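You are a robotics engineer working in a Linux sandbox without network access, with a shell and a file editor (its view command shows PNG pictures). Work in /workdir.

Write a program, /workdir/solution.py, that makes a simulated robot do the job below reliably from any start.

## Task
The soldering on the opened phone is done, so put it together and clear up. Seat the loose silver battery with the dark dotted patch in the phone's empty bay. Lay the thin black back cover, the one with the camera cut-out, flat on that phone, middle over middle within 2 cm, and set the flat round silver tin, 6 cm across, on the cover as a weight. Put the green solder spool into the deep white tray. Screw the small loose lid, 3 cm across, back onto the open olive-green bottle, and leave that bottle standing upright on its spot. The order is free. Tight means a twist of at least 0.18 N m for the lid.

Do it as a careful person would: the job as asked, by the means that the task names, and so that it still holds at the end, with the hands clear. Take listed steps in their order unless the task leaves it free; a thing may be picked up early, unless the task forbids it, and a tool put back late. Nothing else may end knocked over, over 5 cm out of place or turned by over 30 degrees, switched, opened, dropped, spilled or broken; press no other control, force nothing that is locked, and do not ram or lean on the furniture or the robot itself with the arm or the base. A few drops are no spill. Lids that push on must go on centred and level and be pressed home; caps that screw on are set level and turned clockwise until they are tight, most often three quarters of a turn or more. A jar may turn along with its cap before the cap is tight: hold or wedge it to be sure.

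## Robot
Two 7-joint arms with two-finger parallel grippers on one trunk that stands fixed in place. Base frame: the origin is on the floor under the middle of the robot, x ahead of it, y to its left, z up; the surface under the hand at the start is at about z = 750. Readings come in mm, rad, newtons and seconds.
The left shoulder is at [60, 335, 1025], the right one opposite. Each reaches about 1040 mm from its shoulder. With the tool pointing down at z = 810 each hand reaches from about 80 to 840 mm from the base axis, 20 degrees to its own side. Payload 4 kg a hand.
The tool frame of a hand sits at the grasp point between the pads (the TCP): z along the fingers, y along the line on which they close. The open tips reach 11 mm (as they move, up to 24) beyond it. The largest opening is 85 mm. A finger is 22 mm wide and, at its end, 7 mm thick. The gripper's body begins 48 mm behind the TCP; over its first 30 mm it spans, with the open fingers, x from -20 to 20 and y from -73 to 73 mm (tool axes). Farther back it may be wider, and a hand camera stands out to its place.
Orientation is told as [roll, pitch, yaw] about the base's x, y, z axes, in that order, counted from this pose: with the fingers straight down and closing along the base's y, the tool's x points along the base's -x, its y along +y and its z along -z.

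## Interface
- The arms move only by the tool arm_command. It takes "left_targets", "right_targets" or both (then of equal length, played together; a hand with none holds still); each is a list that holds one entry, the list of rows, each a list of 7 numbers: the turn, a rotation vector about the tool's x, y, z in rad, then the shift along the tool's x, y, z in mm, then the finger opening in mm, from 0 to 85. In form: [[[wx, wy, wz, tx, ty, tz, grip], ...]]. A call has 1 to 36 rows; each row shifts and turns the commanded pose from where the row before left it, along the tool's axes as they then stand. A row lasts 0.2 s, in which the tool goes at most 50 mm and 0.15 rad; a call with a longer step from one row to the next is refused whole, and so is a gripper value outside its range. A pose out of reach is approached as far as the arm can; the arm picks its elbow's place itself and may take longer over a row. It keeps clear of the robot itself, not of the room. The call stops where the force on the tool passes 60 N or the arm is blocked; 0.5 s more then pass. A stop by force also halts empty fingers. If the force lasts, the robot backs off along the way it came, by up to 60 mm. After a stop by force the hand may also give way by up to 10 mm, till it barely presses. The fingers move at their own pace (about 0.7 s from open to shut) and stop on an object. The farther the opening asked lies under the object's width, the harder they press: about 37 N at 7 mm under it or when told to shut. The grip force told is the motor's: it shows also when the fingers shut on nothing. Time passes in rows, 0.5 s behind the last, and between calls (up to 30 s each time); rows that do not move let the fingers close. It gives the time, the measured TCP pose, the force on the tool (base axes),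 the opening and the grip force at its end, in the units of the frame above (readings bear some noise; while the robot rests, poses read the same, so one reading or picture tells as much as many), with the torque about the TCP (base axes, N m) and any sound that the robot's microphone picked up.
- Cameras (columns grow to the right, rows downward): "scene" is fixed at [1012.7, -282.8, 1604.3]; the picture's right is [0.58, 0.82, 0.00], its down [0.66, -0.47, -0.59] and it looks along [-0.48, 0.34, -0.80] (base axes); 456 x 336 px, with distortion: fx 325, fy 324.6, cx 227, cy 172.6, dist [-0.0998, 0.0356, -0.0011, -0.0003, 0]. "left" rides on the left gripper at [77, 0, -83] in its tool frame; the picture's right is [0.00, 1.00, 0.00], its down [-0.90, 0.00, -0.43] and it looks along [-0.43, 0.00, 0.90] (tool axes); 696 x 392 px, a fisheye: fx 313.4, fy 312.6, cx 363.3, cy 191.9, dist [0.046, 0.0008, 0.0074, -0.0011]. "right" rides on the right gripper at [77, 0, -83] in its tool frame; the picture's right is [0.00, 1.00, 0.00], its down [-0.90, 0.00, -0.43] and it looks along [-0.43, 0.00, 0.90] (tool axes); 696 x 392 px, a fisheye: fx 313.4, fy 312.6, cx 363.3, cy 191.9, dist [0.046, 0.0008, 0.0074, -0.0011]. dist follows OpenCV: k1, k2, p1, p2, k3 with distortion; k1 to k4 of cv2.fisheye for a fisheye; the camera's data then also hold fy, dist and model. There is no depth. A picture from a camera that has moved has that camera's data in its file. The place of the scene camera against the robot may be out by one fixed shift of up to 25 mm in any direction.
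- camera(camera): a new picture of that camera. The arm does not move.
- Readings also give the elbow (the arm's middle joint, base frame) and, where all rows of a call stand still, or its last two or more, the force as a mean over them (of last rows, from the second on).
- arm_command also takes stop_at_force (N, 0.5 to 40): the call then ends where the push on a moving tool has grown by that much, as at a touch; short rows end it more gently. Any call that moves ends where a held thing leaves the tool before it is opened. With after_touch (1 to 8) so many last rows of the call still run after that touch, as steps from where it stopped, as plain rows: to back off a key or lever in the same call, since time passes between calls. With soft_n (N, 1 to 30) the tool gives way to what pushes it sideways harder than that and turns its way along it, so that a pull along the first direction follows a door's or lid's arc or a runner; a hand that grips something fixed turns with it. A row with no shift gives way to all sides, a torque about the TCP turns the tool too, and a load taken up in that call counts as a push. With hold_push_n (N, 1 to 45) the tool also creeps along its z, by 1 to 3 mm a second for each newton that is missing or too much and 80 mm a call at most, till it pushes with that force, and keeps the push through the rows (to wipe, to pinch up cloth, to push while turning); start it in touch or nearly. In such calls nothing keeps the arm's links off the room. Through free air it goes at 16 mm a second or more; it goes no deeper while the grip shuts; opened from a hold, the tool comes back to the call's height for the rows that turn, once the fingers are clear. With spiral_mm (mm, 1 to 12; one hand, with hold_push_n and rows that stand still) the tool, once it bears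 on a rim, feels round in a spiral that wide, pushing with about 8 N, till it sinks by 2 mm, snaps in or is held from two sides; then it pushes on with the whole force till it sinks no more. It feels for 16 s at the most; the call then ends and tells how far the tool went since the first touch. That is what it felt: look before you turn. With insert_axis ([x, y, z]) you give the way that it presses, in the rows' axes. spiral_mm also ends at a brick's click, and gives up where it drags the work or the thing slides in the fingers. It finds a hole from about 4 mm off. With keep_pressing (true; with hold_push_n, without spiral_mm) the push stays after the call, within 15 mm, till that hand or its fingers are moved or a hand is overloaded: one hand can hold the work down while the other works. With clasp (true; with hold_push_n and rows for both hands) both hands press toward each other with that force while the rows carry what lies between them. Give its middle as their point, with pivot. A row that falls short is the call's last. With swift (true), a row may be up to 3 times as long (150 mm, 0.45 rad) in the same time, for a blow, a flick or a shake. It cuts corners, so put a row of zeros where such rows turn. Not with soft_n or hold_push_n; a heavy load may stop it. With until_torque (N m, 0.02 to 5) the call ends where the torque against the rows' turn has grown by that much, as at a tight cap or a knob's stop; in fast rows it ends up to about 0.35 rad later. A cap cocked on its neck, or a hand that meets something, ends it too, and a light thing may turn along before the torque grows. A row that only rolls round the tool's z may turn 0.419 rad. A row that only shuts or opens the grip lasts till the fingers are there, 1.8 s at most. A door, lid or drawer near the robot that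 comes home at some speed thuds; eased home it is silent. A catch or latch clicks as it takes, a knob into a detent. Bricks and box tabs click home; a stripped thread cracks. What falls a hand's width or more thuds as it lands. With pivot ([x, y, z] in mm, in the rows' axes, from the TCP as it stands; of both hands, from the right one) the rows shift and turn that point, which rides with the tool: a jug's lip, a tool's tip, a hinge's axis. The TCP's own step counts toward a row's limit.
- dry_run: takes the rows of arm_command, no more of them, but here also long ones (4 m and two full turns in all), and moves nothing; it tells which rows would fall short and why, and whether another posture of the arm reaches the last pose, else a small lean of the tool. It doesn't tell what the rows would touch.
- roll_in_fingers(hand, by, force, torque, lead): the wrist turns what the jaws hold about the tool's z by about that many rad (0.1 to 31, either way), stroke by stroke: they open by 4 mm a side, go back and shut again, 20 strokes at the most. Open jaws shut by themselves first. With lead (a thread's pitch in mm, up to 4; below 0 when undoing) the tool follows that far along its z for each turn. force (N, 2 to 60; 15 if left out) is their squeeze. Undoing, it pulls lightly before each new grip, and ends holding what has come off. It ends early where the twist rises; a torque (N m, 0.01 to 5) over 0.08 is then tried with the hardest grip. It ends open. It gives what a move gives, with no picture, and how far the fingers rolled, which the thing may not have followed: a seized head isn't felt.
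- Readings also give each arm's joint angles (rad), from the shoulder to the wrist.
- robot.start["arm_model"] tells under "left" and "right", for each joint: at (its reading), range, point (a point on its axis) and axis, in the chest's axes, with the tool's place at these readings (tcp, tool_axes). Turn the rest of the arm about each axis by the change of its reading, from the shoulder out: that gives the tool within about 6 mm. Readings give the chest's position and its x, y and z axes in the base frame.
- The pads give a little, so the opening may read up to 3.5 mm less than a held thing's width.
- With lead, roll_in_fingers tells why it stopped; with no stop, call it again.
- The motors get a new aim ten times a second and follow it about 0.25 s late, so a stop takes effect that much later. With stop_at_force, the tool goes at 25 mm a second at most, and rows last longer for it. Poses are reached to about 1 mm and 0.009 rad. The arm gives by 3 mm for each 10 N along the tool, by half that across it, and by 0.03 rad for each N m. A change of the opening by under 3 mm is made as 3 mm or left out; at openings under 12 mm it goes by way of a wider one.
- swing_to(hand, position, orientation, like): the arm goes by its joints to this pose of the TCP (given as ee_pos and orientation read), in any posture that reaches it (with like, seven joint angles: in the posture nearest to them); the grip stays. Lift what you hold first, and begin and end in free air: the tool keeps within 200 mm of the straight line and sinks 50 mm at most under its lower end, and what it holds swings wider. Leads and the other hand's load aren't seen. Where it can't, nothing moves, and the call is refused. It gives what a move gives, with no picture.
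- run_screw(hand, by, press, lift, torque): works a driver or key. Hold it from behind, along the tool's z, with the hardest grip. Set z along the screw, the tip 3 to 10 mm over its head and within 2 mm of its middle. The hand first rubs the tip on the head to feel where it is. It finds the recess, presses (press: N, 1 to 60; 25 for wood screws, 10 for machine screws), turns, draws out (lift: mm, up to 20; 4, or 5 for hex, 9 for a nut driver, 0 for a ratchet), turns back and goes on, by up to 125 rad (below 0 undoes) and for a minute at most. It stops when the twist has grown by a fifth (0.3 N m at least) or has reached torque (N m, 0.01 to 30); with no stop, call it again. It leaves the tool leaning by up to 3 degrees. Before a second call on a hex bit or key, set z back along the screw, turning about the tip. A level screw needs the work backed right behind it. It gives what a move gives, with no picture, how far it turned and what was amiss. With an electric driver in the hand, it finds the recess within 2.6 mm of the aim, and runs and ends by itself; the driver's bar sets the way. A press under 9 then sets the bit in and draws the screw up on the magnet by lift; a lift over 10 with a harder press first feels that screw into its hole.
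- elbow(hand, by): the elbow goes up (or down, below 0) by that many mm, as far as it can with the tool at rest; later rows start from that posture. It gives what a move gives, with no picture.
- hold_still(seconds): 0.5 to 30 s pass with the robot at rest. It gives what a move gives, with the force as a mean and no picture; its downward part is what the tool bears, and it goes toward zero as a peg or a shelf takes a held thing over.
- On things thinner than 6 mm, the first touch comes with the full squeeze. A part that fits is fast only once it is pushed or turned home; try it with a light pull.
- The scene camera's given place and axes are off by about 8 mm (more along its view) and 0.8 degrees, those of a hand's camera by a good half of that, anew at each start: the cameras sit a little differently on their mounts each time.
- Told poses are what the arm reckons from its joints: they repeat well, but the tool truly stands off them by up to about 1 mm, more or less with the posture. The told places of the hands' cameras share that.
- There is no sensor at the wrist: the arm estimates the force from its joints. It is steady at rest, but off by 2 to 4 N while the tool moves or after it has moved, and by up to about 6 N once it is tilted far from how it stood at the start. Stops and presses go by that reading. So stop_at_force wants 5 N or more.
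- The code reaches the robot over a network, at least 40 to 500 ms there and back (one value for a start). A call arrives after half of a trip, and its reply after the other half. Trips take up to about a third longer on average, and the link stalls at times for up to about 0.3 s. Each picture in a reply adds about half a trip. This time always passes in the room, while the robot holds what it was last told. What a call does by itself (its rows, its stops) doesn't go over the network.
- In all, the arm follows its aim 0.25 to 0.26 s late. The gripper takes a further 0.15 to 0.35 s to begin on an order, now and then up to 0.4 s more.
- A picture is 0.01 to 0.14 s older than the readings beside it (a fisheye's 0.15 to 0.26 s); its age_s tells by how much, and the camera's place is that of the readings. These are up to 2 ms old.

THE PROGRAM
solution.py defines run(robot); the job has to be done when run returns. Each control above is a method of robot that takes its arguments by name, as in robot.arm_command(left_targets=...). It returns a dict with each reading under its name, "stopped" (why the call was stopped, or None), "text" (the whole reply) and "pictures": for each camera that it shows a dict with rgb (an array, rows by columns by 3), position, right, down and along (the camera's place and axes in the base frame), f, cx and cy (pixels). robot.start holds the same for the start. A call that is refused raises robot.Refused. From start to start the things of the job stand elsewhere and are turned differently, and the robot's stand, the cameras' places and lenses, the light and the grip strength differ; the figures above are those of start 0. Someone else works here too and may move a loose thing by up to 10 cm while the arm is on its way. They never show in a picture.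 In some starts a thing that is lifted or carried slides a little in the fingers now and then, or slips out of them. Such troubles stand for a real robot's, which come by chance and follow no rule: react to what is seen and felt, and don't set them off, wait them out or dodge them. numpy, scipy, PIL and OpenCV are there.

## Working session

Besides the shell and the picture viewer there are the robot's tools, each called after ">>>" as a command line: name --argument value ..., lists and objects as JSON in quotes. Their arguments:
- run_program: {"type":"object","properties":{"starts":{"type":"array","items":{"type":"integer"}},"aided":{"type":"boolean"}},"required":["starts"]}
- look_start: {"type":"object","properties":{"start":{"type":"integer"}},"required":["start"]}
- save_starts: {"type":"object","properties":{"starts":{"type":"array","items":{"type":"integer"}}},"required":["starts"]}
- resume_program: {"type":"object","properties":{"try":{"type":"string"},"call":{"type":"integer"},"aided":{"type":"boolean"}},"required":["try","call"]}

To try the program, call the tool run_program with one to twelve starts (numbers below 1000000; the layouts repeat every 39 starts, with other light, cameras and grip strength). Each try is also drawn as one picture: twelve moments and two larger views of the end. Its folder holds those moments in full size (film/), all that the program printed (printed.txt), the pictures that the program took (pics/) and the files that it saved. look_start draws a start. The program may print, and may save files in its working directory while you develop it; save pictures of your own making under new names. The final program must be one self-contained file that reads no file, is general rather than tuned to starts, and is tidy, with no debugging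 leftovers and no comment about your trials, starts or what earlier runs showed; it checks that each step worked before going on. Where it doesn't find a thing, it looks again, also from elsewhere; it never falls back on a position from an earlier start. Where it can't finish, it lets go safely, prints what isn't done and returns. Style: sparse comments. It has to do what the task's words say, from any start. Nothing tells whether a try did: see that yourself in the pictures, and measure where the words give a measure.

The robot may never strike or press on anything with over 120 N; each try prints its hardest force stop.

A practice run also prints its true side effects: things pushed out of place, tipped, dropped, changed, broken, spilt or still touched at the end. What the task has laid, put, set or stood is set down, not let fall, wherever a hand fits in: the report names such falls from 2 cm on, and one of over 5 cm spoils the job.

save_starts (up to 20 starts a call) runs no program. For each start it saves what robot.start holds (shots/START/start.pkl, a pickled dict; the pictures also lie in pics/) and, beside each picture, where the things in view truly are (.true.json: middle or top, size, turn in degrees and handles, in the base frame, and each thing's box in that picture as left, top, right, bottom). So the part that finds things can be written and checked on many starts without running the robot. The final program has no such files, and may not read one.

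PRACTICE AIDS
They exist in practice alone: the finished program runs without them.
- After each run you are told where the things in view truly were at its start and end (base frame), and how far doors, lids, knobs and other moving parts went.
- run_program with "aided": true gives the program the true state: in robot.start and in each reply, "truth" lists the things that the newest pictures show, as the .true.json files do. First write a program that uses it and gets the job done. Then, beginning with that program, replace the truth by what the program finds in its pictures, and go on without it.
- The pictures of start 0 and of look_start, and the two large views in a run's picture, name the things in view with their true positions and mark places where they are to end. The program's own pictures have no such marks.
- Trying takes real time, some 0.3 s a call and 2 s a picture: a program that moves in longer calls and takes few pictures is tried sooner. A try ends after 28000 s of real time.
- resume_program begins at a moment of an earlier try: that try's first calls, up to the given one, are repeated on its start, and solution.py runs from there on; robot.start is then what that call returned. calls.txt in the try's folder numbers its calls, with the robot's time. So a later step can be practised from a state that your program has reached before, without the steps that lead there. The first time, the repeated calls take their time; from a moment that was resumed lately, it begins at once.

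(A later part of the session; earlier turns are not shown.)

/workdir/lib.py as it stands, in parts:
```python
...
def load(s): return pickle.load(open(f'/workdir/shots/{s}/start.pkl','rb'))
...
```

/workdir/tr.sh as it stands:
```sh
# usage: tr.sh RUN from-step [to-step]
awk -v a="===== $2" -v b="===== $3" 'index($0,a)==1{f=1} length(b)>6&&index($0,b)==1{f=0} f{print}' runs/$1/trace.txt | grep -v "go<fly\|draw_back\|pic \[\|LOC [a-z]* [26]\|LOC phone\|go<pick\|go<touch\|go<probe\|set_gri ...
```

>>> run_program --starts '[137,138,139,140,141,142,143,144,145,146]'

```text
start 137: the program ran to its end; ended at 806 s after 421 calls; force stops 0; side effects: none; picture: runs/049_start137/film.png
truly, at the start (base frame, mm): phone battery middle [600.0, 230.0, 754.0], turned -90.0 degrees; phone battery bay top [424.0, -55.0, 755.0], turned -90.0 degrees; back cover middle [550.0, 53.0, 765.0], turned -85.0 degrees; opened phone middle [424.0, -37.0, 756.0], turned -90.0 degrees; alcohol pad tin middle [738.0, 239.0, 757.0], turned 174.0 degrees; solder spool middle [389.0, 239.0, 765.0], turned 166.0 degrees; white tray top [729.0, -183.0, 753.0], turned -90.0 degrees; flux bottle middle [767.0, 108.0, 791.0], turned 139.0 degrees; lamp head middle [471.0, -280.0, 1115.0], turned to -0.0 degrees (shut 0.0, open 50.0); gooseneck lamp middle [511.0, -331.0, 947.0], turned -90.0 degrees; fan rotor middle [543.0, -258.0, 782.0], turned to 0.0 degrees (shut 0.0, open 360.0); small cooling fan middle [551.0, -257.0, 770.0], turned -91.0 degrees; precision screwdriver middle [459.0, -183.0, 762.0], turned 15.0 degrees; lamp switch middle [534.0, -331.0, 800.0], slid to -0.0 (shut 0.0, open 6.0); crumpled tissue middle [554.0, -122.0, 763.0]; tweezers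 leg middle [478.0, -175.0, 755.0], turned to -0.0 degrees (shut 0.0, open 4.0)
truly, at the end (base frame, mm): phone battery bay top [425.0, -56.0, 755.0], turned -90.0 degrees; back cover middle [425.0, -37.0, 762.0], turned -89.0 degrees; opened phone middle [425.0, -37.0, 756.0], turned -90.0 degrees; alcohol pad tin middle [425.0, -36.0, 770.0], turned 123.0 degrees; solder spool middle [730.0, -182.0, 767.0], turned 84.0 degrees; white tray top [729.0, -183.0, 753.0], turned -90.0 degrees; flux bottle middle [768.0, 109.0, 791.0], turned 87.0 degrees; lid middle [768.0, 109.0, 831.0], turned -133.0 degrees; desolder wick reel middle [643.0, 50.0, 766.0], turned -80.0 degrees; cleaning sponge middle [800.0, 200.0, 761.0]; board holder middle [615.0, 74.0, 764.0], turned -90.0 degrees; holder jaw middle [615.0, 33.0, 767.0], slid to -0.0 (shut 0.0, open 35.0); rosin pot middle [629.0, -32.0, 758.0], turned -90.0 degrees; phone case middle [512.0, 56.0, 758.0], turned -85.0 degrees; sim card holder middle [498.0, 65.0, 755.0], turned -85.0 degrees; lid middle [1000.0, 100.0, 860.0], turned -90.0 degrees
truly, parts that move: lamp head turns from 0 (shut) to 50 (open) degrees: -0 at the start, -0 to -0 on the way, -0 at the end; fan rotor turns from 0 (shut) to 360 (open) degrees: 0 at the start, 0 to 0 on the way, 0 at the end; lamp switch slides from 0 (shut) to 6 (open) mm: -0 at the start, -0 to -0 on the way, -0 at the end; tweezers leg turns from 0 (shut) to 4 (open) degrees: -0 at the start, -0 to -0 on the way, -0 at the end; secondary mouse button turns from 0 (shut) to 2 (open) degrees: -0 at the start, -0 to -0 on the way, -0 at the end; mouse wheel turns from 0 (shut) to 360 (open) degrees: -0 at the start, -0 to -0 on the way, -0 at the end; primary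 mouse button turns from 0 (shut) to 2 (open) degrees: -0 at the start, -0 to -0 on the way, -0 at the end; holder jaw slides from 0 (shut) to 35 (open) mm: -0 at the start, -0 to -0 on the way, -0 at the end
lay_cover: the left arm did not get there (stopped in row 4 (left hand): the held thing left the tool; the commanded pose is now the measured one)
weigh_cover: the left arm did not get there (stopped in row 4 (left hand): the held thing left the tool; the commanded pose is now the measured one)
close_bottle: the lid does not come tight
close_bottle: the bottle turns out to be open
close_bottle: the lid does not find the thread
All done.
t 805.7

start 138: the program ran to its end; ended at 557 s after 333 calls; force stops 0; side effects: none; picture: runs/049_start138/film.png
truly, at the start (base frame, mm): phone battery middle [660.0, 226.0, 754.0], turned -86.0 degrees; phone battery bay top [474.0, -55.0, 755.0], turned -90.0 degrees; back cover middle [600.0, 53.0, 765.0], turned -85.0 degrees; opened phone middle [474.0, -37.0, 756.0], turned -90.0 degrees; alcohol pad tin middle [893.0, -59.0, 757.0], turned -160.0 degrees; solder spool middle [582.0, 247.0, 765.0], turned -2.0 degrees; white tray top [779.0, -183.0, 753.0], turned -90.0 degrees; flux bottle middle [959.0, 107.0, 791.0], turned 71.0 degrees; lamp head middle [521.0, -280.0, 1115.0], turned to -0.0 degrees (shut 0.0, open 50.0); gooseneck lamp middle [561.0, -331.0, 947.0], turned -90.0 degrees; precision screwdriver middle [509.0, -183.0, 762.0], turned 15.0 degrees; tweezers middle [520.0, -178.0, 755.0], turned -130.0 degrees; tweezers leg middle [528.0, -175.0, 755.0], turned to -0.0 degrees (shut 0.0, open 4.0); screwdriver swivel cap middle [521.0, -244.0, 760.0], turned to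 -7.6 degrees (shut 0.0, open 360.0); rubber-grip screwdriver middle [508.0, -280.0, 761.0], turned 4.0 degrees; secondary mouse button middle [505.0, 309.0, 771.0], turned to -0.0 degrees (shut 0.0, open 2.0)
truly, at the end (base frame, mm): back cover middle [472.0, -38.0, 762.0], turned -91.0 degrees; opened phone middle [472.0, -38.0, 756.0], turned -90.0 degrees; alcohol pad tin middle [472.0, -42.0, 770.0], turned 172.0 degrees; solder spool middle [778.0, -185.0, 767.0], turned 41.0 degrees; white tray top [778.0, -184.0, 753.0], turned -90.0 degrees; flux bottle middle [959.0, 107.0, 791.0], turned 91.0 degrees; lid middle [1050.0, 100.0, 860.0], turned -90.0 degrees; cleaning sponge middle [850.0, 200.0, 761.0]; alcohol bottle middle [1050.0, 100.0, 806.0], turned -90.0 degrees; needle cap middle [1061.0, 247.0, 798.0], turned -90.0 degrees; needle bottle middle [1050.0, 230.0, 774.0], turned -90.0 degrees; small plastic cup middle [1050.0, 0.0, 770.0], turned -90.0 degrees; lamp head middle [521.0, -280.0, 1115.0], turned to -0.0 degrees (shut 0.0, open 50.0); desolder wick reel middle [693.0, 50.0, 766.0], turned -80.0 degrees; toothbrush middle [855.0, 340.0, 758.0], turned -86.0 degrees; board holder middle [665.0, 74.0, 764.0], turned -90.0 degrees
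truly, parts that move: lamp head turns from 0 (shut) to 50 (open) degrees: -0 at the start, -0 to -0 on the way, -0 at the end; tweezers leg turns from 0 (shut) to 4 (open) degrees: -0 at the start, -0 to -0 on the way, -0 at the end; screwdriver swivel cap turns from 0 (shut) to 360 (open) degrees: -7.6 at the start, -7.6 to -7.6 on the way, -7.6 at the end; secondary mouse button turns from 0 (shut) to 2 (open) degrees: -0 at the start, -0 to -0 on the way, -0 at the end; primary mouse button turns from 0 (shut) to 2 (open) degrees: -0 at the start, -0 to -0 on the way, -0 at the end; focus knob turns from -150 (shut) to 150 (open) degrees: -0.7 at the start, -0.7 to -0.7 on the way, -0.7 at the end; mouse wheel turns from 0 (shut) to 360 (open) degrees: -0 at the start, -0 to -0 on the way, -0 at the end; holder jaw slides from 0 (shut) to 35 (open) mm: -0 at the start, -0 to -0 on the way, -0 at the end
close_bottle: the left arm did not get there (stopped in row 3 (left hand): the held thing left the tool; the commanded pose is now the measured one)
close_bottle: the left arm did not get there (stopped in row 17 (left hand): the held thing left the tool; the commanded pose is now the measured one)
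close_bottle: the lid was not found
close_bottle: the lid was not found
Not done: lid tight on the bottle
t 557.3

start 139: the program ran to its end; ended at 460 s after 209 calls; force stops 0; side effects: none; picture: runs/049_start139/film.png
truly, at the start (base frame, mm): phone battery middle [575.0, 205.0, 754.0], turned 90.0 degrees; phone battery bay top [374.0, -55.0, 755.0], turned -90.0 degrees; back cover middle [500.0, 53.0, 765.0], turned -85.0 degrees; opened phone middle [374.0, -37.0, 756.0], turned -90.0 degrees; alcohol pad tin middle [880.0, 188.0, 757.0], turned -43.0 degrees; solder spool middle [444.0, 202.0, 765.0], turned 155.0 degrees; white tray top [760.0, -114.0, 753.0], turned -86.0 degrees; flux bottle middle [660.0, 70.0, 791.0], turned -90.0 degrees; lamp head middle [421.0, -280.0, 1115.0], turned to -0.0 degrees (shut 0.0, open 50.0); gooseneck lamp middle [461.0, -331.0, 947.0], turned -90.0 degrees; crumpled tissue middle [504.0, -122.0, 763.0]; opening pick middle [451.0, -104.0, 753.0], turned -123.0 degrees; tweezers middle [420.0, -178.0, 755.0], turned -130.0 degrees; precision screwdriver middle [409.0, -183.0, 762.0], turned 15.0 degrees; tweezers leg middle [428.0, -175.0, 755.0], turned to -0.0 degrees (shut 0.0, open 4.0); silicone repair mat middle [457.0, -77.0, 753.0], turned -90.0 degrees
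truly, at the end (base frame, mm): phone battery bay top [374.0, -55.0, 755.0], turned -90.0 degrees; back cover middle [374.0, -37.0, 762.0], turned -89.0 degrees; opened phone middle [374.0, -37.0, 756.0], turned -90.0 degrees; alcohol pad tin middle [374.0, -36.0, 770.0], turned -82.0 degrees; solder spool middle [760.0, -112.0, 767.0], turned 118.0 degrees; white tray top [760.0, -114.0, 753.0], turned -86.0 degrees; flux bottle middle [660.0, 71.0, 791.0], turned -96.0 degrees; lid middle [660.0, 71.0, 831.0], turned 110.0 degrees; desolder wick reel middle [593.0, 50.0, 766.0], turned -80.0 degrees; board holder middle [565.0, 74.0, 764.0], turned -90.0 degrees; holder jaw middle [565.0, 33.0, 767.0], slid to -0.0 (shut 0.0, open 35.0); rosin pot middle [579.0, -32.0, 758.0], turned -90.0 degrees; phone case middle [462.0, 56.0, 758.0], turned -85.0 degrees; sim card holder middle [448.0, 65.0, 755.0], turned -85.0 degrees; cleaning sponge middle [750.0, 200.0, 761.0]; cap of the black glue tube middle [586.0, -109.0, 770.0], turned 26.0 degrees
truly, parts that move: lamp head turns from 0 (shut) to 50 (open) degrees: -0 at the start, -0 to -0 on the way, -0 at the end; tweezers leg turns from 0 (shut) to 4 (open) degrees: -0 at the start, -0 to -0 on the way, -0 at the end; mouse wheel turns from 0 (shut) to 360 (open) degrees: -0 at the start, -0 to -0 on the way, -0 at the end; secondary mouse button turns from 0 (shut) to 2 (open) degrees: -0 at the start, -0 to -0 on the way, -0 at the end; primary mouse button turns from 0 (shut) to 2 (open) degrees: -0 at the start, -0 to -0 on the way, -0 at the end; heating plate switch slides from 0 (shut) to 8 (open) mm: -0 at the start, -0 to -0 on the way, -0 at the end; holder jaw slides from 0 (shut) to 35 (open)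 mm: -0 at the start, -0 to -0 on the way, -0 at the end; speaker plate screw turns from 0 (shut) to 1080 (open) degrees: 0 at the start, 0 to 0 on the way, 0 at the end
stow_spool: the fingers did not get round the spool
All done.
t 459.6

start 140: the program ran to its end; ended at 417 s after 196 calls; force stops 0; side effects: none; picture: runs/049_start140/film.png
truly, at the start (base frame, mm): phone battery middle [565.0, 251.0, 754.0], turned -6.0 degrees; phone battery bay top [374.0, -5.0, 755.0], turned -90.0 degrees; back cover middle [500.0, 103.0, 765.0], turned -85.0 degrees; opened phone middle [374.0, 13.0, 756.0], turned -90.0 degrees; alcohol pad tin middle [848.0, 361.0, 757.0], turned 69.0 degrees; solder spool middle [336.0, 277.0, 765.0], turned 17.0 degrees; white tray top [738.0, -87.0, 753.0], turned -64.0 degrees; flux bottle middle [854.0, 138.0, 791.0], turned 12.0 degrees; lamp head middle [421.0, -230.0, 1115.0], turned to -0.0 degrees (shut 0.0, open 50.0); secondary mouse button middle [405.0, 359.0, 771.0], turned to -0.0 degrees (shut 0.0, open 2.0); primary mouse button middle [406.0, 393.0, 771.0], turned to -0.0 degrees (shut 0.0, open 2.0); computer mouse middle [376.0, 376.0, 771.0], turned -91.0 degrees; mouse pad middle [456.0, 315.0, 751.0], turned -90.0 degrees; job sheet middle [464.0, 390.0, 752.0], its own corners [[405.0, 455.0, 750.0], [385.0, 352.0, 752.0], [522.0, 324.0, 752.0], [543.0, 427.0, 752.0]], 100% lying open; opening pick middle [451.0, -54.0, 753.0], turned -123.0 degrees; precision screwdriver middle [409.0, -133.0, 762.0], turned 15.0 degrees
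truly, at the end (base frame, mm): phone battery bay top [373.0, -6.0, 755.0], turned -89.0 degrees; back cover middle [373.0, 12.0, 762.0], turned -90.0 degrees; opened phone middle [373.0, 12.0, 756.0], turned -89.0 degrees; alcohol pad tin middle [369.0, 13.0, 770.0], turned 10.0 degrees; solder spool middle [736.0, -85.0, 767.0], turned 163.0 degrees; white tray top [738.0, -87.0, 753.0], turned -64.0 degrees; flux bottle middle [854.0, 138.0, 791.0], turned 6.0 degrees; lid middle [854.0, 138.0, 831.0], turned 110.0 degrees; lid middle [950.0, 150.0, 860.0], turned -90.0 degrees; cleaning sponge middle [750.0, 250.0, 761.0]; alcohol bottle middle [950.0, 150.0, 806.0], turned -90.0 degrees; needle cap middle [961.0, 297.0, 798.0], turned -90.0 degrees; small plastic cup middle [950.0, 50.0, 770.0], turned -90.0 degrees; needle bottle middle [950.0, 280.0, 774.0], turned -90.0 degrees; board holder middle [565.0, 124.0, 764.0], turned -90.0 degrees; big plastic cup middle [950.0, -50.0, 785.0], turned -90.0 degrees
truly, parts that move: lamp head turns from 0 (shut) to 50 (open) degrees: -0 at the start, -0 to -0 on the way, -0 at the end; secondary mouse button turns from 0 (shut) to 2 (open) degrees: -0 at the start, -0 to -0 on the way, -0 at the end; primary mouse button turns from 0 (shut) to 2 (open) degrees: -0 at the start, -0 to -0 on the way, -0 at the end; focus knob turns from -150 (shut) to 150 (open) degrees: -0.7 at the start, -0.7 to -0.7 on the way, -0.7 at the end; holder jaw slides from 0 (shut) to 35 (open) mm: -0 at the start, -0 to -0 on the way, -0 at the end; tweezers leg turns from 0 (shut) to 4 (open) degrees: -0 at the start, -0 to -0 on the way, -0 at the end; heating plate switch slides from 0 (shut) to 8 (open) mm: -0 at the start, -0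 to -0 on the way, -0 at the end; mouse wheel turns from 0 (shut) to 360 (open) degrees: -0 at the start, -0 to -0 on the way, -0 at the end
All done.
t 417.3

start 141: the program ran to its end; ended at 437 s after 220 calls; force stops 0; side effects: none; picture: runs/049_start141/film.png
truly, at the start (base frame, mm): phone battery middle [662.0, 212.0, 754.0], turned -122.0 degrees; phone battery bay top [474.0, -55.0, 755.0], turned -90.0 degrees; back cover middle [600.0, 53.0, 765.0], turned -85.0 degrees; opened phone middle [474.0, -37.0, 756.0], turned -90.0 degrees; alcohol pad tin middle [870.0, -9.0, 757.0], turned 0.0 degrees; solder spool middle [552.0, 222.0, 765.0], turned 107.0 degrees; white tray top [815.0, -202.0, 753.0], turned -83.0 degrees; flux bottle middle [807.0, 98.0, 791.0], turned -90.0 degrees; lamp head middle [521.0, -280.0, 1115.0], turned to -0.0 degrees (shut 0.0, open 50.0); gooseneck lamp middle [561.0, -331.0, 947.0], turned -90.0 degrees; precision screwdriver middle [509.0, -183.0, 762.0], turned 15.0 degrees; tweezers middle [520.0, -178.0, 755.0], turned -130.0 degrees; tweezers leg middle [528.0, -175.0, 755.0], turned to -0.0 degrees (shut 0.0, open 4.0); opening pick middle [551.0, -104.0, 753.0], turned -123.0 degrees; secondary mouse button middle [505.0, 309.0, 771.0], turned to -0.0 degrees (shut 0.0, open 2.0); computer mouse middle [476.0, 326.0, 771.0], turned -91.0 degrees
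truly, at the end (base frame, mm): phone battery bay top [473.0, -55.0, 755.0], turned -90.0 degrees; back cover middle [473.0, -36.0, 762.0], turned -89.0 degrees; opened phone middle [473.0, -36.0, 756.0], turned -90.0 degrees; alcohol pad tin middle [471.0, -36.0, 770.0], turned -15.0 degrees; solder spool middle [815.0, -208.0, 767.0], turned 124.0 degrees; white tray top [815.0, -202.0, 753.0], turned -83.0 degrees; flux bottle middle [807.0, 97.0, 791.0], turned 178.0 degrees; lid middle [807.0, 97.0, 831.0], turned 55.0 degrees; desolder wick reel middle [693.0, 50.0, 766.0], turned -80.0 degrees; board holder middle [665.0, 74.0, 764.0], turned -90.0 degrees; holder jaw middle [665.0, 33.0, 767.0], slid to -0.0 (shut 0.0, open 35.0); cleaning sponge middle [850.0, 200.0, 761.0]; rosin pot middle [679.0, -32.0, 758.0], turned -90.0 degrees; lamp head middle [521.0, -280.0, 1115.0], turned to -0.0 degrees (shut 0.0, open 50.0); phone case middle [562.0, 56.0, 758.0], turned -85.0 degrees; cap of the black glue tube middle [686.0, -109.0, 770.0], turned 26.0 degrees
truly, parts that move: lamp head turns from 0 (shut) to 50 (open) degrees: -0 at the start, -0 to -0 on the way, -0 at the end; tweezers leg turns from 0 (shut) to 4 (open) degrees: -0 at the start, -0 to -0 on the way, -0 at the end; secondary mouse button turns from 0 (shut) to 2 (open) degrees: -0 at the start, -0 to -0 on the way, -0 at the end; primary mouse button turns from 0 (shut) to 2 (open) degrees: -0 at the start, -0 to -0 on the way, -0 at the end; focus knob turns from -150 (shut) to 150 (open) degrees: -0.7 at the start, -0.7 to -0.7 on the way, -0.7 at the end; mouse wheel turns from 0 (shut) to 360 (open) degrees: -0 at the start, -0 to -0 on the way, -0 at the end; holder jaw slides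 from 0 (shut) to 35 (open) mm: -0 at the start, -0 to -0 on the way, -0 at the end; heating plate switch slides from 0 (shut) to 8 (open) mm: -0 at the start, -0 to -0 on the way, -0 at the end
seat_battery: the left arm did not get there (stopped in row 5 (left hand): the held thing left the tool; the commanded pose is now the measured one)
All done.
t 436.5

start 142: the program ran to its end; ended at 422 s after 218 calls; force stops 0; side effects: none; picture: runs/049_start142/film.png
truly, at the start (base frame, mm): phone battery middle [650.0, 230.0, 754.0], turned -90.0 degrees; phone battery bay top [474.0, -55.0, 755.0], turned -90.0 degrees; back cover middle [600.0, 53.0, 765.0], turned -85.0 degrees; opened phone middle [474.0, -37.0, 756.0], turned -90.0 degrees; alcohol pad tin middle [960.0, 291.0, 757.0], turned -167.0 degrees; solder spool middle [537.0, 208.0, 765.0], turned 150.0 degrees; white tray top [807.0, -164.0, 753.0], turned 80.0 degrees; flux bottle middle [762.0, 195.0, 791.0], turned 51.0 degrees; lamp head middle [521.0, -280.0, 1115.0], turned to -0.0 degrees (shut 0.0, open 50.0); gooseneck lamp middle [561.0, -331.0, 947.0], turned -90.0 degrees; precision screwdriver middle [509.0, -183.0, 762.0], turned 15.0 degrees; tweezers middle [520.0, -178.0, 755.0], turned -130.0 degrees; tweezers leg middle [528.0, -175.0, 755.0], turned to -0.0 degrees (shut 0.0, open 4.0); screwdriver swivel cap middle [521.0, -244.0, 760.0], turned to -7.6 degrees (shut 0.0, open 360.0); opening pick middle [551.0, -104.0, 753.0], turned -123.0 degrees; rubber-grip screwdriver middle [508.0, -280.0, 761.0], turned 4.0 degrees
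truly, at the end (base frame, mm): phone battery bay top [474.0, -56.0, 755.0], turned -90.0 degrees; back cover middle [473.0, -37.0, 762.0], turned -90.0 degrees; opened phone middle [473.0, -37.0, 756.0], turned -90.0 degrees; alcohol pad tin middle [474.0, -40.0, 770.0], turned 153.0 degrees; solder spool middle [806.0, -163.0, 767.0], turned 163.0 degrees; white tray top [807.0, -164.0, 753.0], turned 80.0 degrees; flux bottle middle [762.0, 194.0, 791.0], turned 93.0 degrees; lid middle [762.0, 194.0, 831.0], turned -161.0 degrees; board holder middle [665.0, 74.0, 764.0], turned -90.0 degrees; cleaning sponge middle [850.0, 200.0, 761.0]; desolder wick reel middle [693.0, 50.0, 766.0], turned -80.0 degrees; holder jaw middle [665.0, 33.0, 767.0], slid to -0.0 (shut 0.0, open 35.0); mouse pad middle [556.0, 265.0, 751.0], turned -90.0 degrees; lamp head middle [521.0, -280.0, 1115.0], turned to -0.0 degrees (shut 0.0, open 50.0); job sheet middle [564.0, 340.0, 752.0], its own corners [[505.0, 405.0, 750.0], [485.0, 302.0, 752.0], [622.0, 274.0, 752.0], [643.0, 377.0, 752.0]], 100% lying open; toothbrush middle [855.0, 340.0, 758.0], turned -86.0 degrees
truly, parts that move: lamp head turns from 0 (shut) to 50 (open) degrees: -0 at the start, -0 to -0 on the way, -0 at the end; tweezers leg turns from 0 (shut) to 4 (open) degrees: -0 at the start, -0 to -0 on the way, -0 at the end; screwdriver swivel cap turns from 0 (shut) to 360 (open) degrees: -7.6 at the start, -7.6 to -7.6 on the way, -7.6 at the end; secondary mouse button turns from 0 (shut) to 2 (open) degrees: -0 at the start, -0 to -0 on the way, -0 at the end; primary mouse button turns from 0 (shut) to 2 (open) degrees: -0 at the start, -0 to -0 on the way, -0 at the end; focus knob turns from -150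 (shut) to 150 (open) degrees: -0.7 at the start, -0.7 to -0.7 on the way, -0.7 at the end; mouse wheel turns from 0 (shut) to 360 (open) degrees: -0 at the start, -0 to -0 on the way, -0 at the end; holder jaw slides from 0 (shut) to 35 (open) mm: -0 at the start, -0 to -0 on the way, -0 at the end
All done.
t 421.9

start 143: the program ran to its end; ended at 378 s after 191 calls; force stops 0; side effects: none; picture: runs/049_start143/film.png
truly, at the start (base frame, mm): phone battery middle [600.0, 280.0, 754.0], turned -90.0 degrees; phone battery bay top [424.0, -5.0, 755.0], turned -90.0 degrees; back cover middle [550.0, 103.0, 765.0], turned -85.0 degrees; opened phone middle [424.0, 13.0, 756.0], turned -90.0 degrees; alcohol pad tin middle [708.0, 339.0, 757.0], turned 60.0 degrees; solder spool middle [393.0, 268.0, 765.0], turned 105.0 degrees; white tray top [729.0, -133.0, 753.0], turned -90.0 degrees; flux bottle middle [745.0, 26.0, 791.0], turned 60.0 degrees; lamp head middle [471.0, -230.0, 1115.0], turned to -0.0 degrees (shut 0.0, open 50.0); gooseneck lamp middle [511.0, -281.0, 947.0], turned -90.0 degrees; fan rotor middle [543.0, -208.0, 782.0], turned to 0.0 degrees (shut 0.0, open 360.0); crumpled tissue middle [554.0, -72.0, 763.0]; white glue tube middle [603.0, -118.0, 763.0], turned -150.0 degrees; small cooling fan middle [551.0, -207.0, 770.0], turned -91.0 degrees; tweezers leg middle [478.0, -125.0, 755.0], turned to -0.0 degrees (shut 0.0, open 4.0); precision screwdriver middle [459.0, -133.0, 762.0], turned 15.0 degrees
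truly, at the end (base frame, mm): phone battery bay top [423.0, -6.0, 755.0], turned -90.0 degrees; back cover middle [423.0, 13.0, 762.0], turned -90.0 degrees; opened phone middle [423.0, 13.0, 756.0], turned -90.0 degrees; alcohol pad tin middle [422.0, 14.0, 770.0], turned 18.0 degrees; solder spool middle [724.0, -133.0, 767.0], turned 21.0 degrees; white tray top [729.0, -133.0, 753.0], turned -90.0 degrees; flux bottle middle [744.0, 25.0, 791.0], turned 60.0 degrees; lid middle [744.0, 25.0, 831.0], turned 131.0 degrees; desolder wick reel middle [643.0, 100.0, 766.0], turned -80.0 degrees; rosin pot middle [629.0, 18.0, 758.0], turned -90.0 degrees; board holder middle [615.0, 124.0, 764.0], turned -90.0 degrees; cap of the black glue tube middle [636.0, -59.0, 770.0], turned 26.0 degrees; cleaning sponge middle [800.0, 250.0, 761.0]; black glue tube middle [637.0, -119.0, 765.0], turned 26.0 degrees; white tray middle [729.0, -133.0, 766.0], turned -90.0 degrees; phone case middle [512.0, 106.0, 758.0], turned -85.0 degrees
truly, parts that move: lamp head turns from 0 (shut) to 50 (open) degrees: -0 at the start, -0 to -0 on the way, -0 at the end; fan rotor turns from 0 (shut) to 360 (open) degrees: 0 at the start, 0 to 0 on the way, 0 at the end; tweezers leg turns from 0 (shut) to 4 (open) degrees: -0 at the start, -0 to -0 on the way, -0 at the end; secondary mouse button turns from 0 (shut) to 2 (open) degrees: -0 at the start, -0 to -0 on the way, -0 at the end; mouse wheel turns from 0 (shut) to 360 (open) degrees: -0 at the start, -0 to -0 on the way, -0 at the end; primary mouse button turns from 0 (shut) to 2 (open) degrees: -0 at the start, -0 to -0 on the way, -0 at the end; holder jaw slides from 0 (shut) to 35 (open) mm: -0 at the start, -0 to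 -0 on the way, -0 at the end; fan switch slides from 0 (shut) to 6 (open) mm: -0 at the start, -0 to -0 on the way, -0 at the end
All done.
t 377.9

start 144: the program ran to its end; ended at 404 s after 201 calls; force stops 0; side effects: none; picture: runs/049_start144/film.png
truly, at the start (base frame, mm): phone battery middle [633.0, 170.0, 754.0], turned -14.0 degrees; phone battery bay top [474.0, -105.0, 755.0], turned -90.0 degrees; back cover middle [600.0, 3.0, 765.0], turned -85.0 degrees; opened phone middle [474.0, -87.0, 756.0], turned -90.0 degrees; alcohol pad tin middle [934.0, 200.0, 757.0], turned 109.0 degrees; solder spool middle [522.0, 155.0, 765.0], turned 85.0 degrees; white tray top [834.0, -180.0, 753.0], turned 177.0 degrees; flux bottle middle [831.0, -38.0, 791.0], turned 8.0 degrees; lamp head middle [521.0, -330.0, 1115.0], turned to -0.0 degrees (shut 0.0, open 50.0); secondary mouse button middle [505.0, 259.0, 771.0], turned to -0.0 degrees (shut 0.0, open 2.0); primary mouse button middle [506.0, 293.0, 771.0], turned to -0.0 degrees (shut 0.0, open 2.0); computer mouse middle [476.0, 276.0, 771.0], turned -91.0 degrees; mouse pad middle [556.0, 215.0, 751.0], turned -90.0 degrees; job sheet middle [564.0, 290.0, 752.0], its own corners [[505.0, 355.0, 750.0], [485.0, 252.0, 752.0], [622.0, 224.0, 752.0], [643.0, 327.0, 752.0]], 100% lying open; lid middle [460.0, 50.0, 758.0], turned -90.0 degrees; sim card holder middle [548.0, 15.0, 755.0], turned -85.0 degrees
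truly, at the end (base frame, mm): phone battery bay top [474.0, -106.0, 755.0], turned -90.0 degrees; back cover middle [472.0, -84.0, 762.0], turned -91.0 degrees; opened phone middle [474.0, -87.0, 756.0], turned -90.0 degrees; alcohol pad tin middle [473.0, -86.0, 770.0], turned 72.0 degrees; solder spool middle [830.0, -181.0, 767.0], turned 109.0 degrees; white tray top [834.0, -180.0, 753.0], turned 177.0 degrees; flux bottle middle [830.0, -39.0, 791.0], turned 19.0 degrees; lid middle [830.0, -39.0, 831.0], turned -175.0 degrees; cleaning sponge middle [850.0, 150.0, 761.0]; desolder wick reel middle [693.0, 0.0, 766.0], turned -80.0 degrees; board holder middle [665.0, 24.0, 764.0], turned -90.0 degrees; holder jaw middle [665.0, -17.0, 767.0], slid to -0.0 (shut 0.0, open 35.0); lid middle [1050.0, 50.0, 860.0], turned -90.0 degrees; sim card middle [668.0, -54.0, 753.0], turned -98.0 degrees; rosin pot middle [679.0, -82.0, 758.0], turned -90.0 degrees; alcohol bottle middle [1050.0, 50.0, 806.0], turned -90.0 degrees
truly, parts that move: lamp head turns from 0 (shut) to 50 (open) degrees: -0 at the start, -0 to -0 on the way, -0 at the end; secondary mouse button turns from 0 (shut) to 2 (open) degrees: -0 at the start, -0 to -0 on the way, -0 at the end; primary mouse button turns from 0 (shut) to 2 (open) degrees: -0 at the start, -0 to -0 on the way, -0 at the end; mouse wheel turns from 0 (shut) to 360 (open) degrees: -0 at the start, -0 to -0 on the way, -0 at the end; holder jaw slides from 0 (shut) to 35 (open) mm: -0 at the start, -0 to -0 on the way, -0 at the end; heating plate switch slides from 0 (shut) to 8 (open) mm: -0 at the start, -0 to -0 on the way, -0 at the end; heat dial turns from 0 (shut) to 180 (open) degrees: 0 at the start, 0 to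 0 on the way, 0 at the end; tweezers leg turns from 0 (shut) to 4 (open) degrees: -0 at the start, -0 to -0 on the way, -0 at the end
All done.
t 403.6

start 145: the program ran to its end; ended at 443 s after 243 calls; force stops 0; side effects: none; picture: runs/049_start145/film.png
truly, at the start (base frame, mm): phone battery middle [600.0, 218.0, 754.0], turned 93.0 degrees; phone battery bay top [424.0, -55.0, 755.0], turned -90.0 degrees; back cover middle [550.0, 53.0, 765.0], turned -85.0 degrees; opened phone middle [424.0, -37.0, 756.0], turned -90.0 degrees; alcohol pad tin middle [699.0, 284.0, 757.0], turned 9.0 degrees; solder spool middle [496.0, 245.0, 765.0], turned -85.0 degrees; white tray top [729.0, -183.0, 753.0], turned -90.0 degrees; flux bottle middle [768.0, 27.0, 791.0], turned 152.0 degrees; lamp head middle [471.0, -280.0, 1115.0], turned to -0.0 degrees (shut 0.0, open 50.0); gooseneck lamp middle [511.0, -331.0, 947.0], turned -90.0 degrees; precision screwdriver middle [459.0, -183.0, 762.0], turned 15.0 degrees; tweezers middle [470.0, -178.0, 755.0], turned -130.0 degrees; tweezers leg middle [478.0, -175.0, 755.0], turned to -0.0 degrees (shut 0.0, open 4.0); opening pick middle [501.0, -104.0, 753.0], turned -123.0 degrees; crumpled tissue middle [554.0, -122.0, 763.0]; silicone repair mat middle [507.0, -77.0, 753.0], turned -90.0 degrees
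truly, at the end (base frame, mm): phone battery bay top [424.0, -56.0, 755.0], turned -90.0 degrees; back cover middle [431.0, -32.0, 761.0], turned -92.0 degrees; opened phone middle [424.0, -38.0, 756.0], turned -90.0 degrees; alcohol pad tin middle [432.0, -32.0, 769.0], turned -32.0 degrees; solder spool middle [726.0, -186.0, 767.0], turned -161.0 degrees; white tray top [729.0, -183.0, 753.0], turned -90.0 degrees; flux bottle middle [770.0, 25.0, 791.0], turned 147.0 degrees; lid middle [770.0, 25.0, 831.0], turned 99.0 degrees; desolder wick reel middle [643.0, 50.0, 766.0], turned -80.0 degrees; holder jaw middle [615.0, 33.0, 767.0], slid to -0.0 (shut 0.0, open 35.0); board holder middle [615.0, 74.0, 764.0], turned -90.0 degrees; rosin pot middle [629.0, -32.0, 758.0], turned -90.0 degrees; cap of the black glue tube middle [636.0, -109.0, 770.0], turned 26.0 degrees; cleaning sponge middle [800.0, 200.0, 761.0]; phone case middle [511.0, 56.0, 758.0], turned -85.0 degrees; sim card holder middle [498.0, 65.0, 755.0], turned -85.0 degrees
truly, parts that move: lamp head turns from 0 (shut) to 50 (open) degrees: -0 at the start, -0 to -0 on the way, -0 at the end; tweezers leg turns from 0 (shut) to 4 (open) degrees: -0 at the start, -0 to -0 on the way, -0 at the end; secondary mouse button turns from 0 (shut) to 2 (open) degrees: -0 at the start, -0 to -0 on the way, -0 at the end; mouse wheel turns from 0 (shut) to 360 (open) degrees: -0 at the start, -0 to -0 on the way, -0 at the end; primary mouse button turns from 0 (shut) to 2 (open) degrees: -0 at the start, -0 to -0 on the way, -0 at the end; holder jaw slides from 0 (shut) to 35 (open) mm: -0 at the start, -0 to -0 on the way, -0 at the end; heating plate switch slides from 0 (shut) to 8 (open)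 mm: -0 at the start, -0 to -0 on the way, -0 at the end; fan rotor turns from 0 (shut) to 360 (open) degrees: 0 at the start, 0 to 0 on the way, 0 at the end
lay_cover: the left arm did not get there (stopped in row 7 (left hand): the held thing left the tool; the commanded pose is now the measured one)
lay_cover: the cover is not squarely on the phone
All done.
t 443.2

start 146: the program ran to its end; ended at 608 s after 266 calls; force stops 0; side effects: none; picture: runs/049_start146/film.png
truly, at the start (base frame, mm): phone battery middle [550.0, 180.0, 754.0], turned -90.0 degrees; phone battery bay top [374.0, -105.0, 755.0], turned -90.0 degrees; back cover middle [500.0, 3.0, 765.0], turned -85.0 degrees; opened phone middle [374.0, -87.0, 756.0], turned -90.0 degrees; alcohol pad tin middle [710.0, -72.0, 757.0], turned -99.0 degrees; solder spool middle [463.0, 143.0, 765.0], turned 2.0 degrees; white tray top [696.0, -236.0, 753.0], turned 85.0 degrees; flux bottle middle [800.0, -27.0, 791.0], turned -53.0 degrees; lamp head middle [421.0, -330.0, 1115.0], turned to -0.0 degrees (shut 0.0, open 50.0); mouse pad middle [456.0, 215.0, 751.0], turned -90.0 degrees; secondary mouse button middle [405.0, 259.0, 771.0], turned to -0.0 degrees (shut 0.0, open 2.0); mouse wheel middle [404.0, 276.0, 777.0], turned to -0.0 degrees (shut 0.0, open 360.0); primary mouse button middle [406.0, 293.0, 771.0], turned to -0.0 degrees (shut 0.0, open 2.0); job sheet middle [464.0, 290.0, 752.0], its own corners [[405.0, 355.0, 750.0], [385.0, 252.0, 752.0], [522.0, 224.0, 752.0], [543.0, 327.0, 752.0]], 100% lying open; connector bracket middle [387.0, 142.0, 753.0], turned 25.0 degrees; connector bracket middle [383.0, 154.0, 753.0], turned -140.0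 degrees
truly, at the end (base frame, mm): back cover middle [373.0, -87.0, 762.0], turned -90.0 degrees; solder spool middle [696.0, -236.0, 767.0], turned 47.0 degrees; white tray top [696.0, -236.0, 753.0], turned 85.0 degrees; flux bottle middle [801.0, -29.0, 791.0], turned -46.0 degrees; lid middle [801.0, -29.0, 831.0], turned 80.0 degrees; lid middle [950.0, 50.0, 860.0], turned -90.0 degrees; cleaning sponge middle [750.0, 150.0, 761.0]; alcohol bottle middle [950.0, 50.0, 806.0], turned -90.0 degrees; board holder middle [565.0, 24.0, 764.0], turned -90.0 degrees; rosin pot middle [579.0, -82.0, 758.0], turned -90.0 degrees; sim card middle [568.0, -54.0, 753.0], turned -98.0 degrees; small plastic cup middle [950.0, -50.0, 770.0], turned -90.0 degrees; cap of the black glue tube middle [586.0, -159.0, 770.0], turned 26.0 degrees; big plastic cup middle [950.0, -150.0, 785.0], turned -90.0 degrees; eject pin middle [850.0, -231.0, 753.0], turned -90.0 degrees; white tray middle [696.0, -236.0, 766.0], turned 85.0 degrees
truly, parts that move: lamp head turns from 0 (shut) to 50 (open) degrees: -0 at the start, -0 to -0 on the way, -0 at the end; secondary mouse button turns from 0 (shut) to 2 (open) degrees: -0 at the start, -0 to -0 on the way, -0 at the end; mouse wheel turns from 0 (shut) to 360 (open) degrees: -0 at the start, -0 to -0 on the way, -0 at the end; primary mouse button turns from 0 (shut) to 2 (open) degrees: -0 at the start, -0 to -0 on the way, -0 at the end; heating plate switch slides from 0 (shut) to 8 (open) mm: -0 at the start, -0 to -0 on the way, -0 at the end; holder jaw slides from 0 (shut) to 35 (open) mm: -0 at the start, -0 to -0 on the way, -0 at the end; heat dial turns from 0 (shut) to 180 (open) degrees: 0 at the start, 0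 to 0 on the way, 0 at the end; fan switch slides from 0 (shut) to 6 (open) mm: -0 at the start, -0 to -0 on the way, -0 at the end
close_bottle: the left arm did not get there (stopped in row 3 (left hand): the held thing left the tool; the commanded pose is now the measured one)
close_bottle: the left arm did not get there (stopped in row 12 (left hand): the held thing left the tool; the commanded pose is now the measured one)
All done.
t 607.4
```

```bash
cd /workdir; sh tr.sh 049_start138 close_bottle return_bottle | head -70
```

```text
===== close_bottle
     LOC bottle 1 0.96 [957.4 105.7] 0.0 z833.0   
     LOC bottle 1 0.96 [957.5 105.9] 0.0 z833.0   
121 t203 l go<close_in<pick [923.1, 114.0, 828.9] F [1.7, 0.1, 1.2] g 84.7
     LOC bottle 1 0.97 [956.  105.1] 0.0 z833.0   
123 t205 l go<close_in<pick [939.9, 109.2, 813.6] F [0.9, -0.6, 1.9] g 84.7
     LOC bottle 1 0.98 [957.6 104.8] 0.0 z833.0   
125 t207 l go<close_in<pick [957.1, 106.0, 799.2] F [-0.7, -0.6, 1.8] g 84.7
126 t208 l set_grip<grip<pick [957.1, 106.3, 799.7] F [0.6, -0.4, 2.9] g 51.3
127 t210 l go<carry<move_bottle [956.8, 106.1, 837.6] F [0.2, -0.2, 1.4] g 42.0 q  stopped in row 3 : the held thing left the tool
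!!!!! let_go  (stopped in row 3 : the held thing left the tool; the commanded pose is now the measured one)
     LOC bottle 1 0.97 [955.9 101.8] 0.0 z833.0   
     LOC bottle 1 0.96 [956.  101.8] 0.0 z833.0   
148 t238 l go<close_in<pick [921.8, 110.5, 828.1] F [0.4, -0.6, 2.9] g 85.1
     LOC bottle 1 0.98 [956.5 101.8] 0.0 z833.0   
150 t239 l go<close_in<pick [938.2, 106.1, 813.2] F [0.9, 0.9, 1.2] g 85.1
     LOC bottle 1 0.98 [956.3 102. ] 0.0 z833.0   
152 t241 l go<close_in<pick [956.0, 101.6, 798.9] F [2.1, 0.3, 1.7] g 85.1
153 t243 l set_grip<grip<pick [956.0, 101.9, 798.8] F [2.4, 0.7, 2.1] g 50.8
154 t244 l go<carry<move_bottle [956.0, 102.4, 836.3] F [1.2, -1.1, 0.3] g 50.8
155 t250 l go<carry<move_bottle [652.2, 238.1, 836.2] F [1.5, -0.6, 0.7] g 50.8
156 t251 l go<set_down<move_bottle [652.1, 237.9, 828.3] F [1.1, 0.5, 0.4] g 50.8
157 t254 l touch<set_down<move_bottle [652.2, 238.1, 801.1] F [1.1, -0.1, 1.5] g 50.8 T
158 t256 l set_grip<set_down<move_bottle [652.2, 238.1, 801.1] F [1.2, 0.0, 1.4] g 60.1
     LOC bottle 1 0.97 [652.3 236.5] 0.0 z835.3   
     LOC lid 1 0.98 [458.5  99.6] 0.0 z762.5   
167 t269 l touch<pick<start_lid [458.9, 99.0, 775.1] F [-1.3, -0.5, 2.6] g 48.0 T
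169 t271 l set_grip<grip<pick [458.6, 99.8, 779.6] F [-0.4, 0.2, 0.3] g 31.2
170 t272 l go<carry<carry_round [458.3, 99.6, 826.4] F [1.2, 0.1, 2.6] g 31.2
171 t274 l go<carry<carry_round [458.4, 183.1, 824.8] F [0.2, 0.9, 0.4] g 31.2
172 t275 l go<carry<carry_round [458.4, 183.1, 824.7] F [0.2, 1.0, 0.3] g 31.2
173 t277 l go<carry<carry_round [578.8, 312.1, 824.6] F [2.5, 0.4, 0.7] g 31.2
174 t281 r swing<steady_bottle<start_lid [577.9, 164.4, 965.3] F [1.1, 0.2, 1.2] g 29.9 q [0.7, 0.7, -0.0, 1.9, 0.0, -0.8, 0.0]   
175 t283 r go<steady_bottle<start_lid [597.6, 184.2, 826.5] F [-0.4, 0.8, 0.4] g 84.7
176 t285 l go<steady_bottle<start_lid [613.9, 276.5, 895.0] F [0.0, -0.1, 1.8] g 31.2
     LOC bottle 1 0.97 [651.8 236.6] 0.0 z835.3   
178 t287 r go<close_in<steady_bottle [613.8, 200.1, 819.0] F [0.7, 0.4, 0.4] g 84.7
     LOC bottle 1 0.98 [652.  236.4] 0.0 z835.3   
180 t288 r go<close_in<steady_bottle [630.3, 215.5, 812.5] F [0.1, 0.1, 0.3] g 84.7
     LOC bottle 1 0.97 [652.  236.8] 0.0 z835.3   
182 t290 r go<close_in<steady_bottle [645.1, 231.2, 805.3] F [-0.2, 1.3, 1.6] g 84.7
183 t292 r set_grip<steady_bottle<start_lid [645.4, 230.9, 805.5] F [0.1, 0.5, 3.7] g 51.7
     LOC bottle 1 0.98 [651.7 237.7] 0.0 z835.3   
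185 t296 l go<steady_bottle<start_lid [646.1, 241.4, 894.7] F [1.0, 0.0, 0.2] g 0.0 q  stopped in row 17 : the held thing left the
!!!!! let_go  (stopped in row 17 : the held thing left the tool; the commanded pose is now the measured one)
186 t298 l set_grip<release_bottle<let_go [646.1, 241.3, 894.8] F [1.0, 0.0, 0.1] g 49.9
187 t299 l go<release_bottle<let_go [646.0, 241.8, 905.5] F [1.1, 0.1, 1.2] g 49.9
188 t300 l go<release_bottle<let_go [578.0, 313.7, 905.2] F [0.2, 1.2, 0.0] g 49.9
189 t301 r set_grip<release_bottle<let_go [645.3, 230.9, 805.5] F [0.0, 1.2, 1.7] g 84.7
190 t304 r go<release_bottle<let_go [594.2, 181.3, 958.6] F [-0.1, 0.9, 0.7] g 84.7
191 t308 r swing<park_right<release_bottle [730.2, -190.1, 1240.7] F [-0.9, 2.1, 0.4] g 84.7 q [0.2, 0.2, -0.0, 1.5, 0.0, 0.3, -0.
     SET lid 2 0.48 [512.9 368.5] 0.0 z760.6   LOW
     SET lid 6 0.81 [693.   52.9] 0.0 z770.2   
     SET lid 6 0.71 [ 658.6 -113.5] 0.0 z778.3   LOW
     SET lid 6 0.63 [ 609.9 -124.6] 0.0 z843.5   LOW
     SET lid 6 0.60 [ 554.7 -104.2] 0.0 z758.7   LOW
     SET lid 6 0.72 [692.5  55.1] 0.0 z764.3   LOW
     SET lid 6 0.65 [ 657.6 -113.2] 0.0 z759.6   LOW
     SET lid 6 0.47 [677.7 -33.1] 0.0 z763.5   LOW
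     SET lid 6 0.47 [677.7 -33.1] 0.0 z763.5   LOW
     LOC bottle 1 0.98 [651.8 237.4] 0.0 z835.3   
     SET lid 6 0.76 [693.2  52.8] 0.0 z769.8   LOW
     SET lid 6 0.49 [678.2 -33.4] 0.0 z764.5   LOW
     SET lid 6 0.49 [678.2 -33.4] 0.0 z764.5   LOW
     SET lid 6 0.49 [678.2 -33.4] 0.0 z764.5   LOW
     SET lid 6 0.64 [678.  -32.9] 0.0 z763.3   LOW
     SET lid 6 0.64 [678.  -32.9] 0.0 z763.3   LOW
     SET lid 6 0.65 [ 657.9 -113. ] 0.0 z760.0   LOW
     SET lid 6 0.51 [855.5 258.7] 0.0 z760.6   LOW
!!!!! let_go the lid was not found
```

View /workdir/runs/049_start138/film.png

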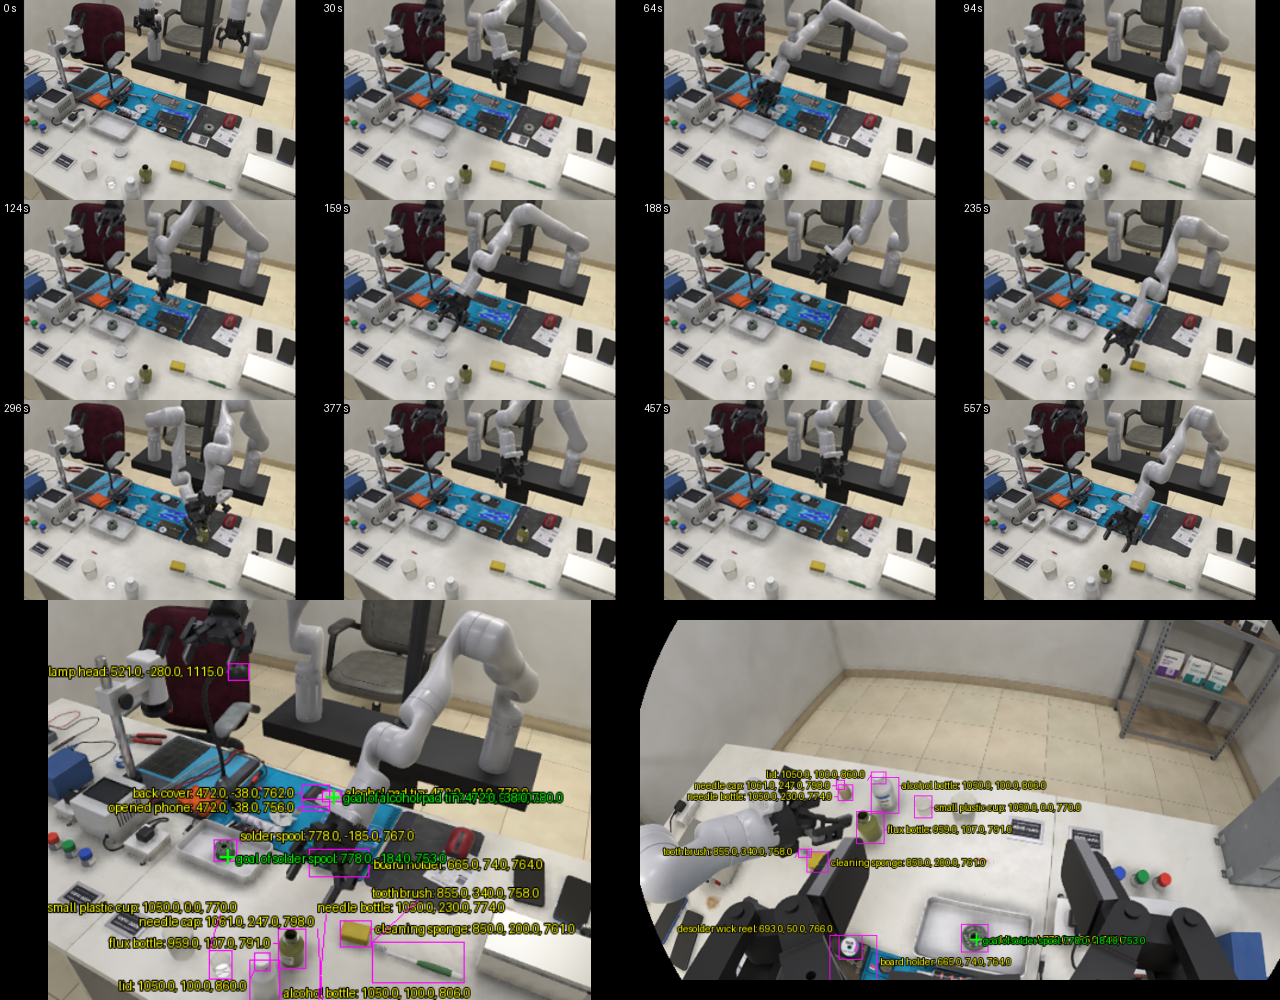

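```bash
cd /workdir && grep -n "pic" runs/049_start138/trace.txt | sed -n 28,60p | awk '{print $1,$3,$4}' | tr '\n' ';'; python - <<'E'
import pickle
L=pickle.load(open('/workdir/runs/049_start138/log.pkl','rb'))
for i in range(184,200):
    print(i,L[i][0],L[i][2]['text'][-300:].replace('\n',' | ') if i in(185,186,189,190) else '')
E
```

```text
107:81 l set_grip<grip<pick;110:84 ['look_past', 'lay'];117:90 ['check_place', 'lay_cover'];123:94 ['visit', 'pick'];125:95 l go<pick<weigh_cover;126:96 l touch<pick<weigh_cover;127:97 l go<pick<weigh_cover;128:98 l set_grip<grip<pick;131:101 ['look_past', 'weigh_cover'];140:109 ['check_place', 'weigh_cover'];146:113 ['look_round', 'work_spot'];149:116 ['look_round', 'work_spot'];152:119 ['visit', 'pick'];154:120 ['close_in', 'pick'];156:121 l go<close_in<pick;157:122 ['close_in', 'pick'];159:123 l go<close_in<pick;160:124 ['close_in', 'pick'];162:125 l go<close_in<pick;163:126 l set_grip<grip<pick;172:134 ['look_round', 'search'];175:137 ['look_round', 'search'];179:140 ['look_round', 'work_spot'];182:143 ['look_round', 'work_spot'];185:146 ['visit', 'pick'];187:147 ['close_in', 'pick'];189:148 l go<close_in<pick;190:149 ['close_in', 'pick'];192:150 l go<close_in<pick;193:151 ['close_in', 'pick'];195:152 l go<close_in<pick;196:153 l set_grip<grip<pick;204:161 ['check_place', 'move_bottle'];184 camera 
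185 arm_command ght_elbow: [349.0, -71.8, 1188.2] | left joints allow a turn about the tool's z of: [4.887, -2.094] | chest position: [0.1, 0.1, 1024.8] | chest axes: [[1.0, 0.0, 0.0], [0.0, 1.0, 0.0], [0.0, 0.0, 1.0]] | stopped in row 17 (left hand): the held thing left the tool; the commanded pose is now the measured one
186 arm_command 1.7 | right_gripper_force: 42.4 | right_joint angles: [0.744, 1.173, -0.024, 1.546, 0.016, -0.833, 0.017] | right_elbow: [349.0, -71.8, 1188.2] | left joints allow a turn about the tool's z of: [4.887, -2.094] | chest position: [0.1, 0.1, 1024.8] | chest axes: [[1.0, 0.0, 0.0], [0.0, 1.0, 0.0], [0.0, 0.0, 1.0]]
187 arm_command 
188 arm_command 
189 arm_command 4.7 | right_gripper_force: 0.0 | right_joint angles: [0.744, 1.171, -0.024, 1.546, 0.016, -0.831, 0.017] | right_elbow: [349.0, -71.8, 1188.2] | right joints allow a turn about the tool's z of: [5.411, -4.712] | chest position: [0.1, 0.1, 1024.8] | chest axes: [[1.0, 0.0, 0.0], [0.0, 1.0, 0.0], [0.0, 0.0, 1.0]]
190 arm_command 4.7 | right_gripper_force: 0.0 | right_joint angles: [0.724, 0.764, -0.047, 1.862, 0.005, -0.737, 0.031] | right_elbow: [282.1, -141.0, 1328.9] | right joints allow a turn about the tool's z of: [5.76, -5.934] | chest position: [0.1, 0.1, 1024.8] | chest axes: [[1.0, 0.0, 0.0], [0.0, 1.0, 0.0], [0.0, 0.0, 1.0]]
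191 swing_to 
192 arm_command 
193 arm_command 
194 arm_command 
195 camera 
196 arm_command 
197 arm_command 
198 camera 
199 arm_command 
```

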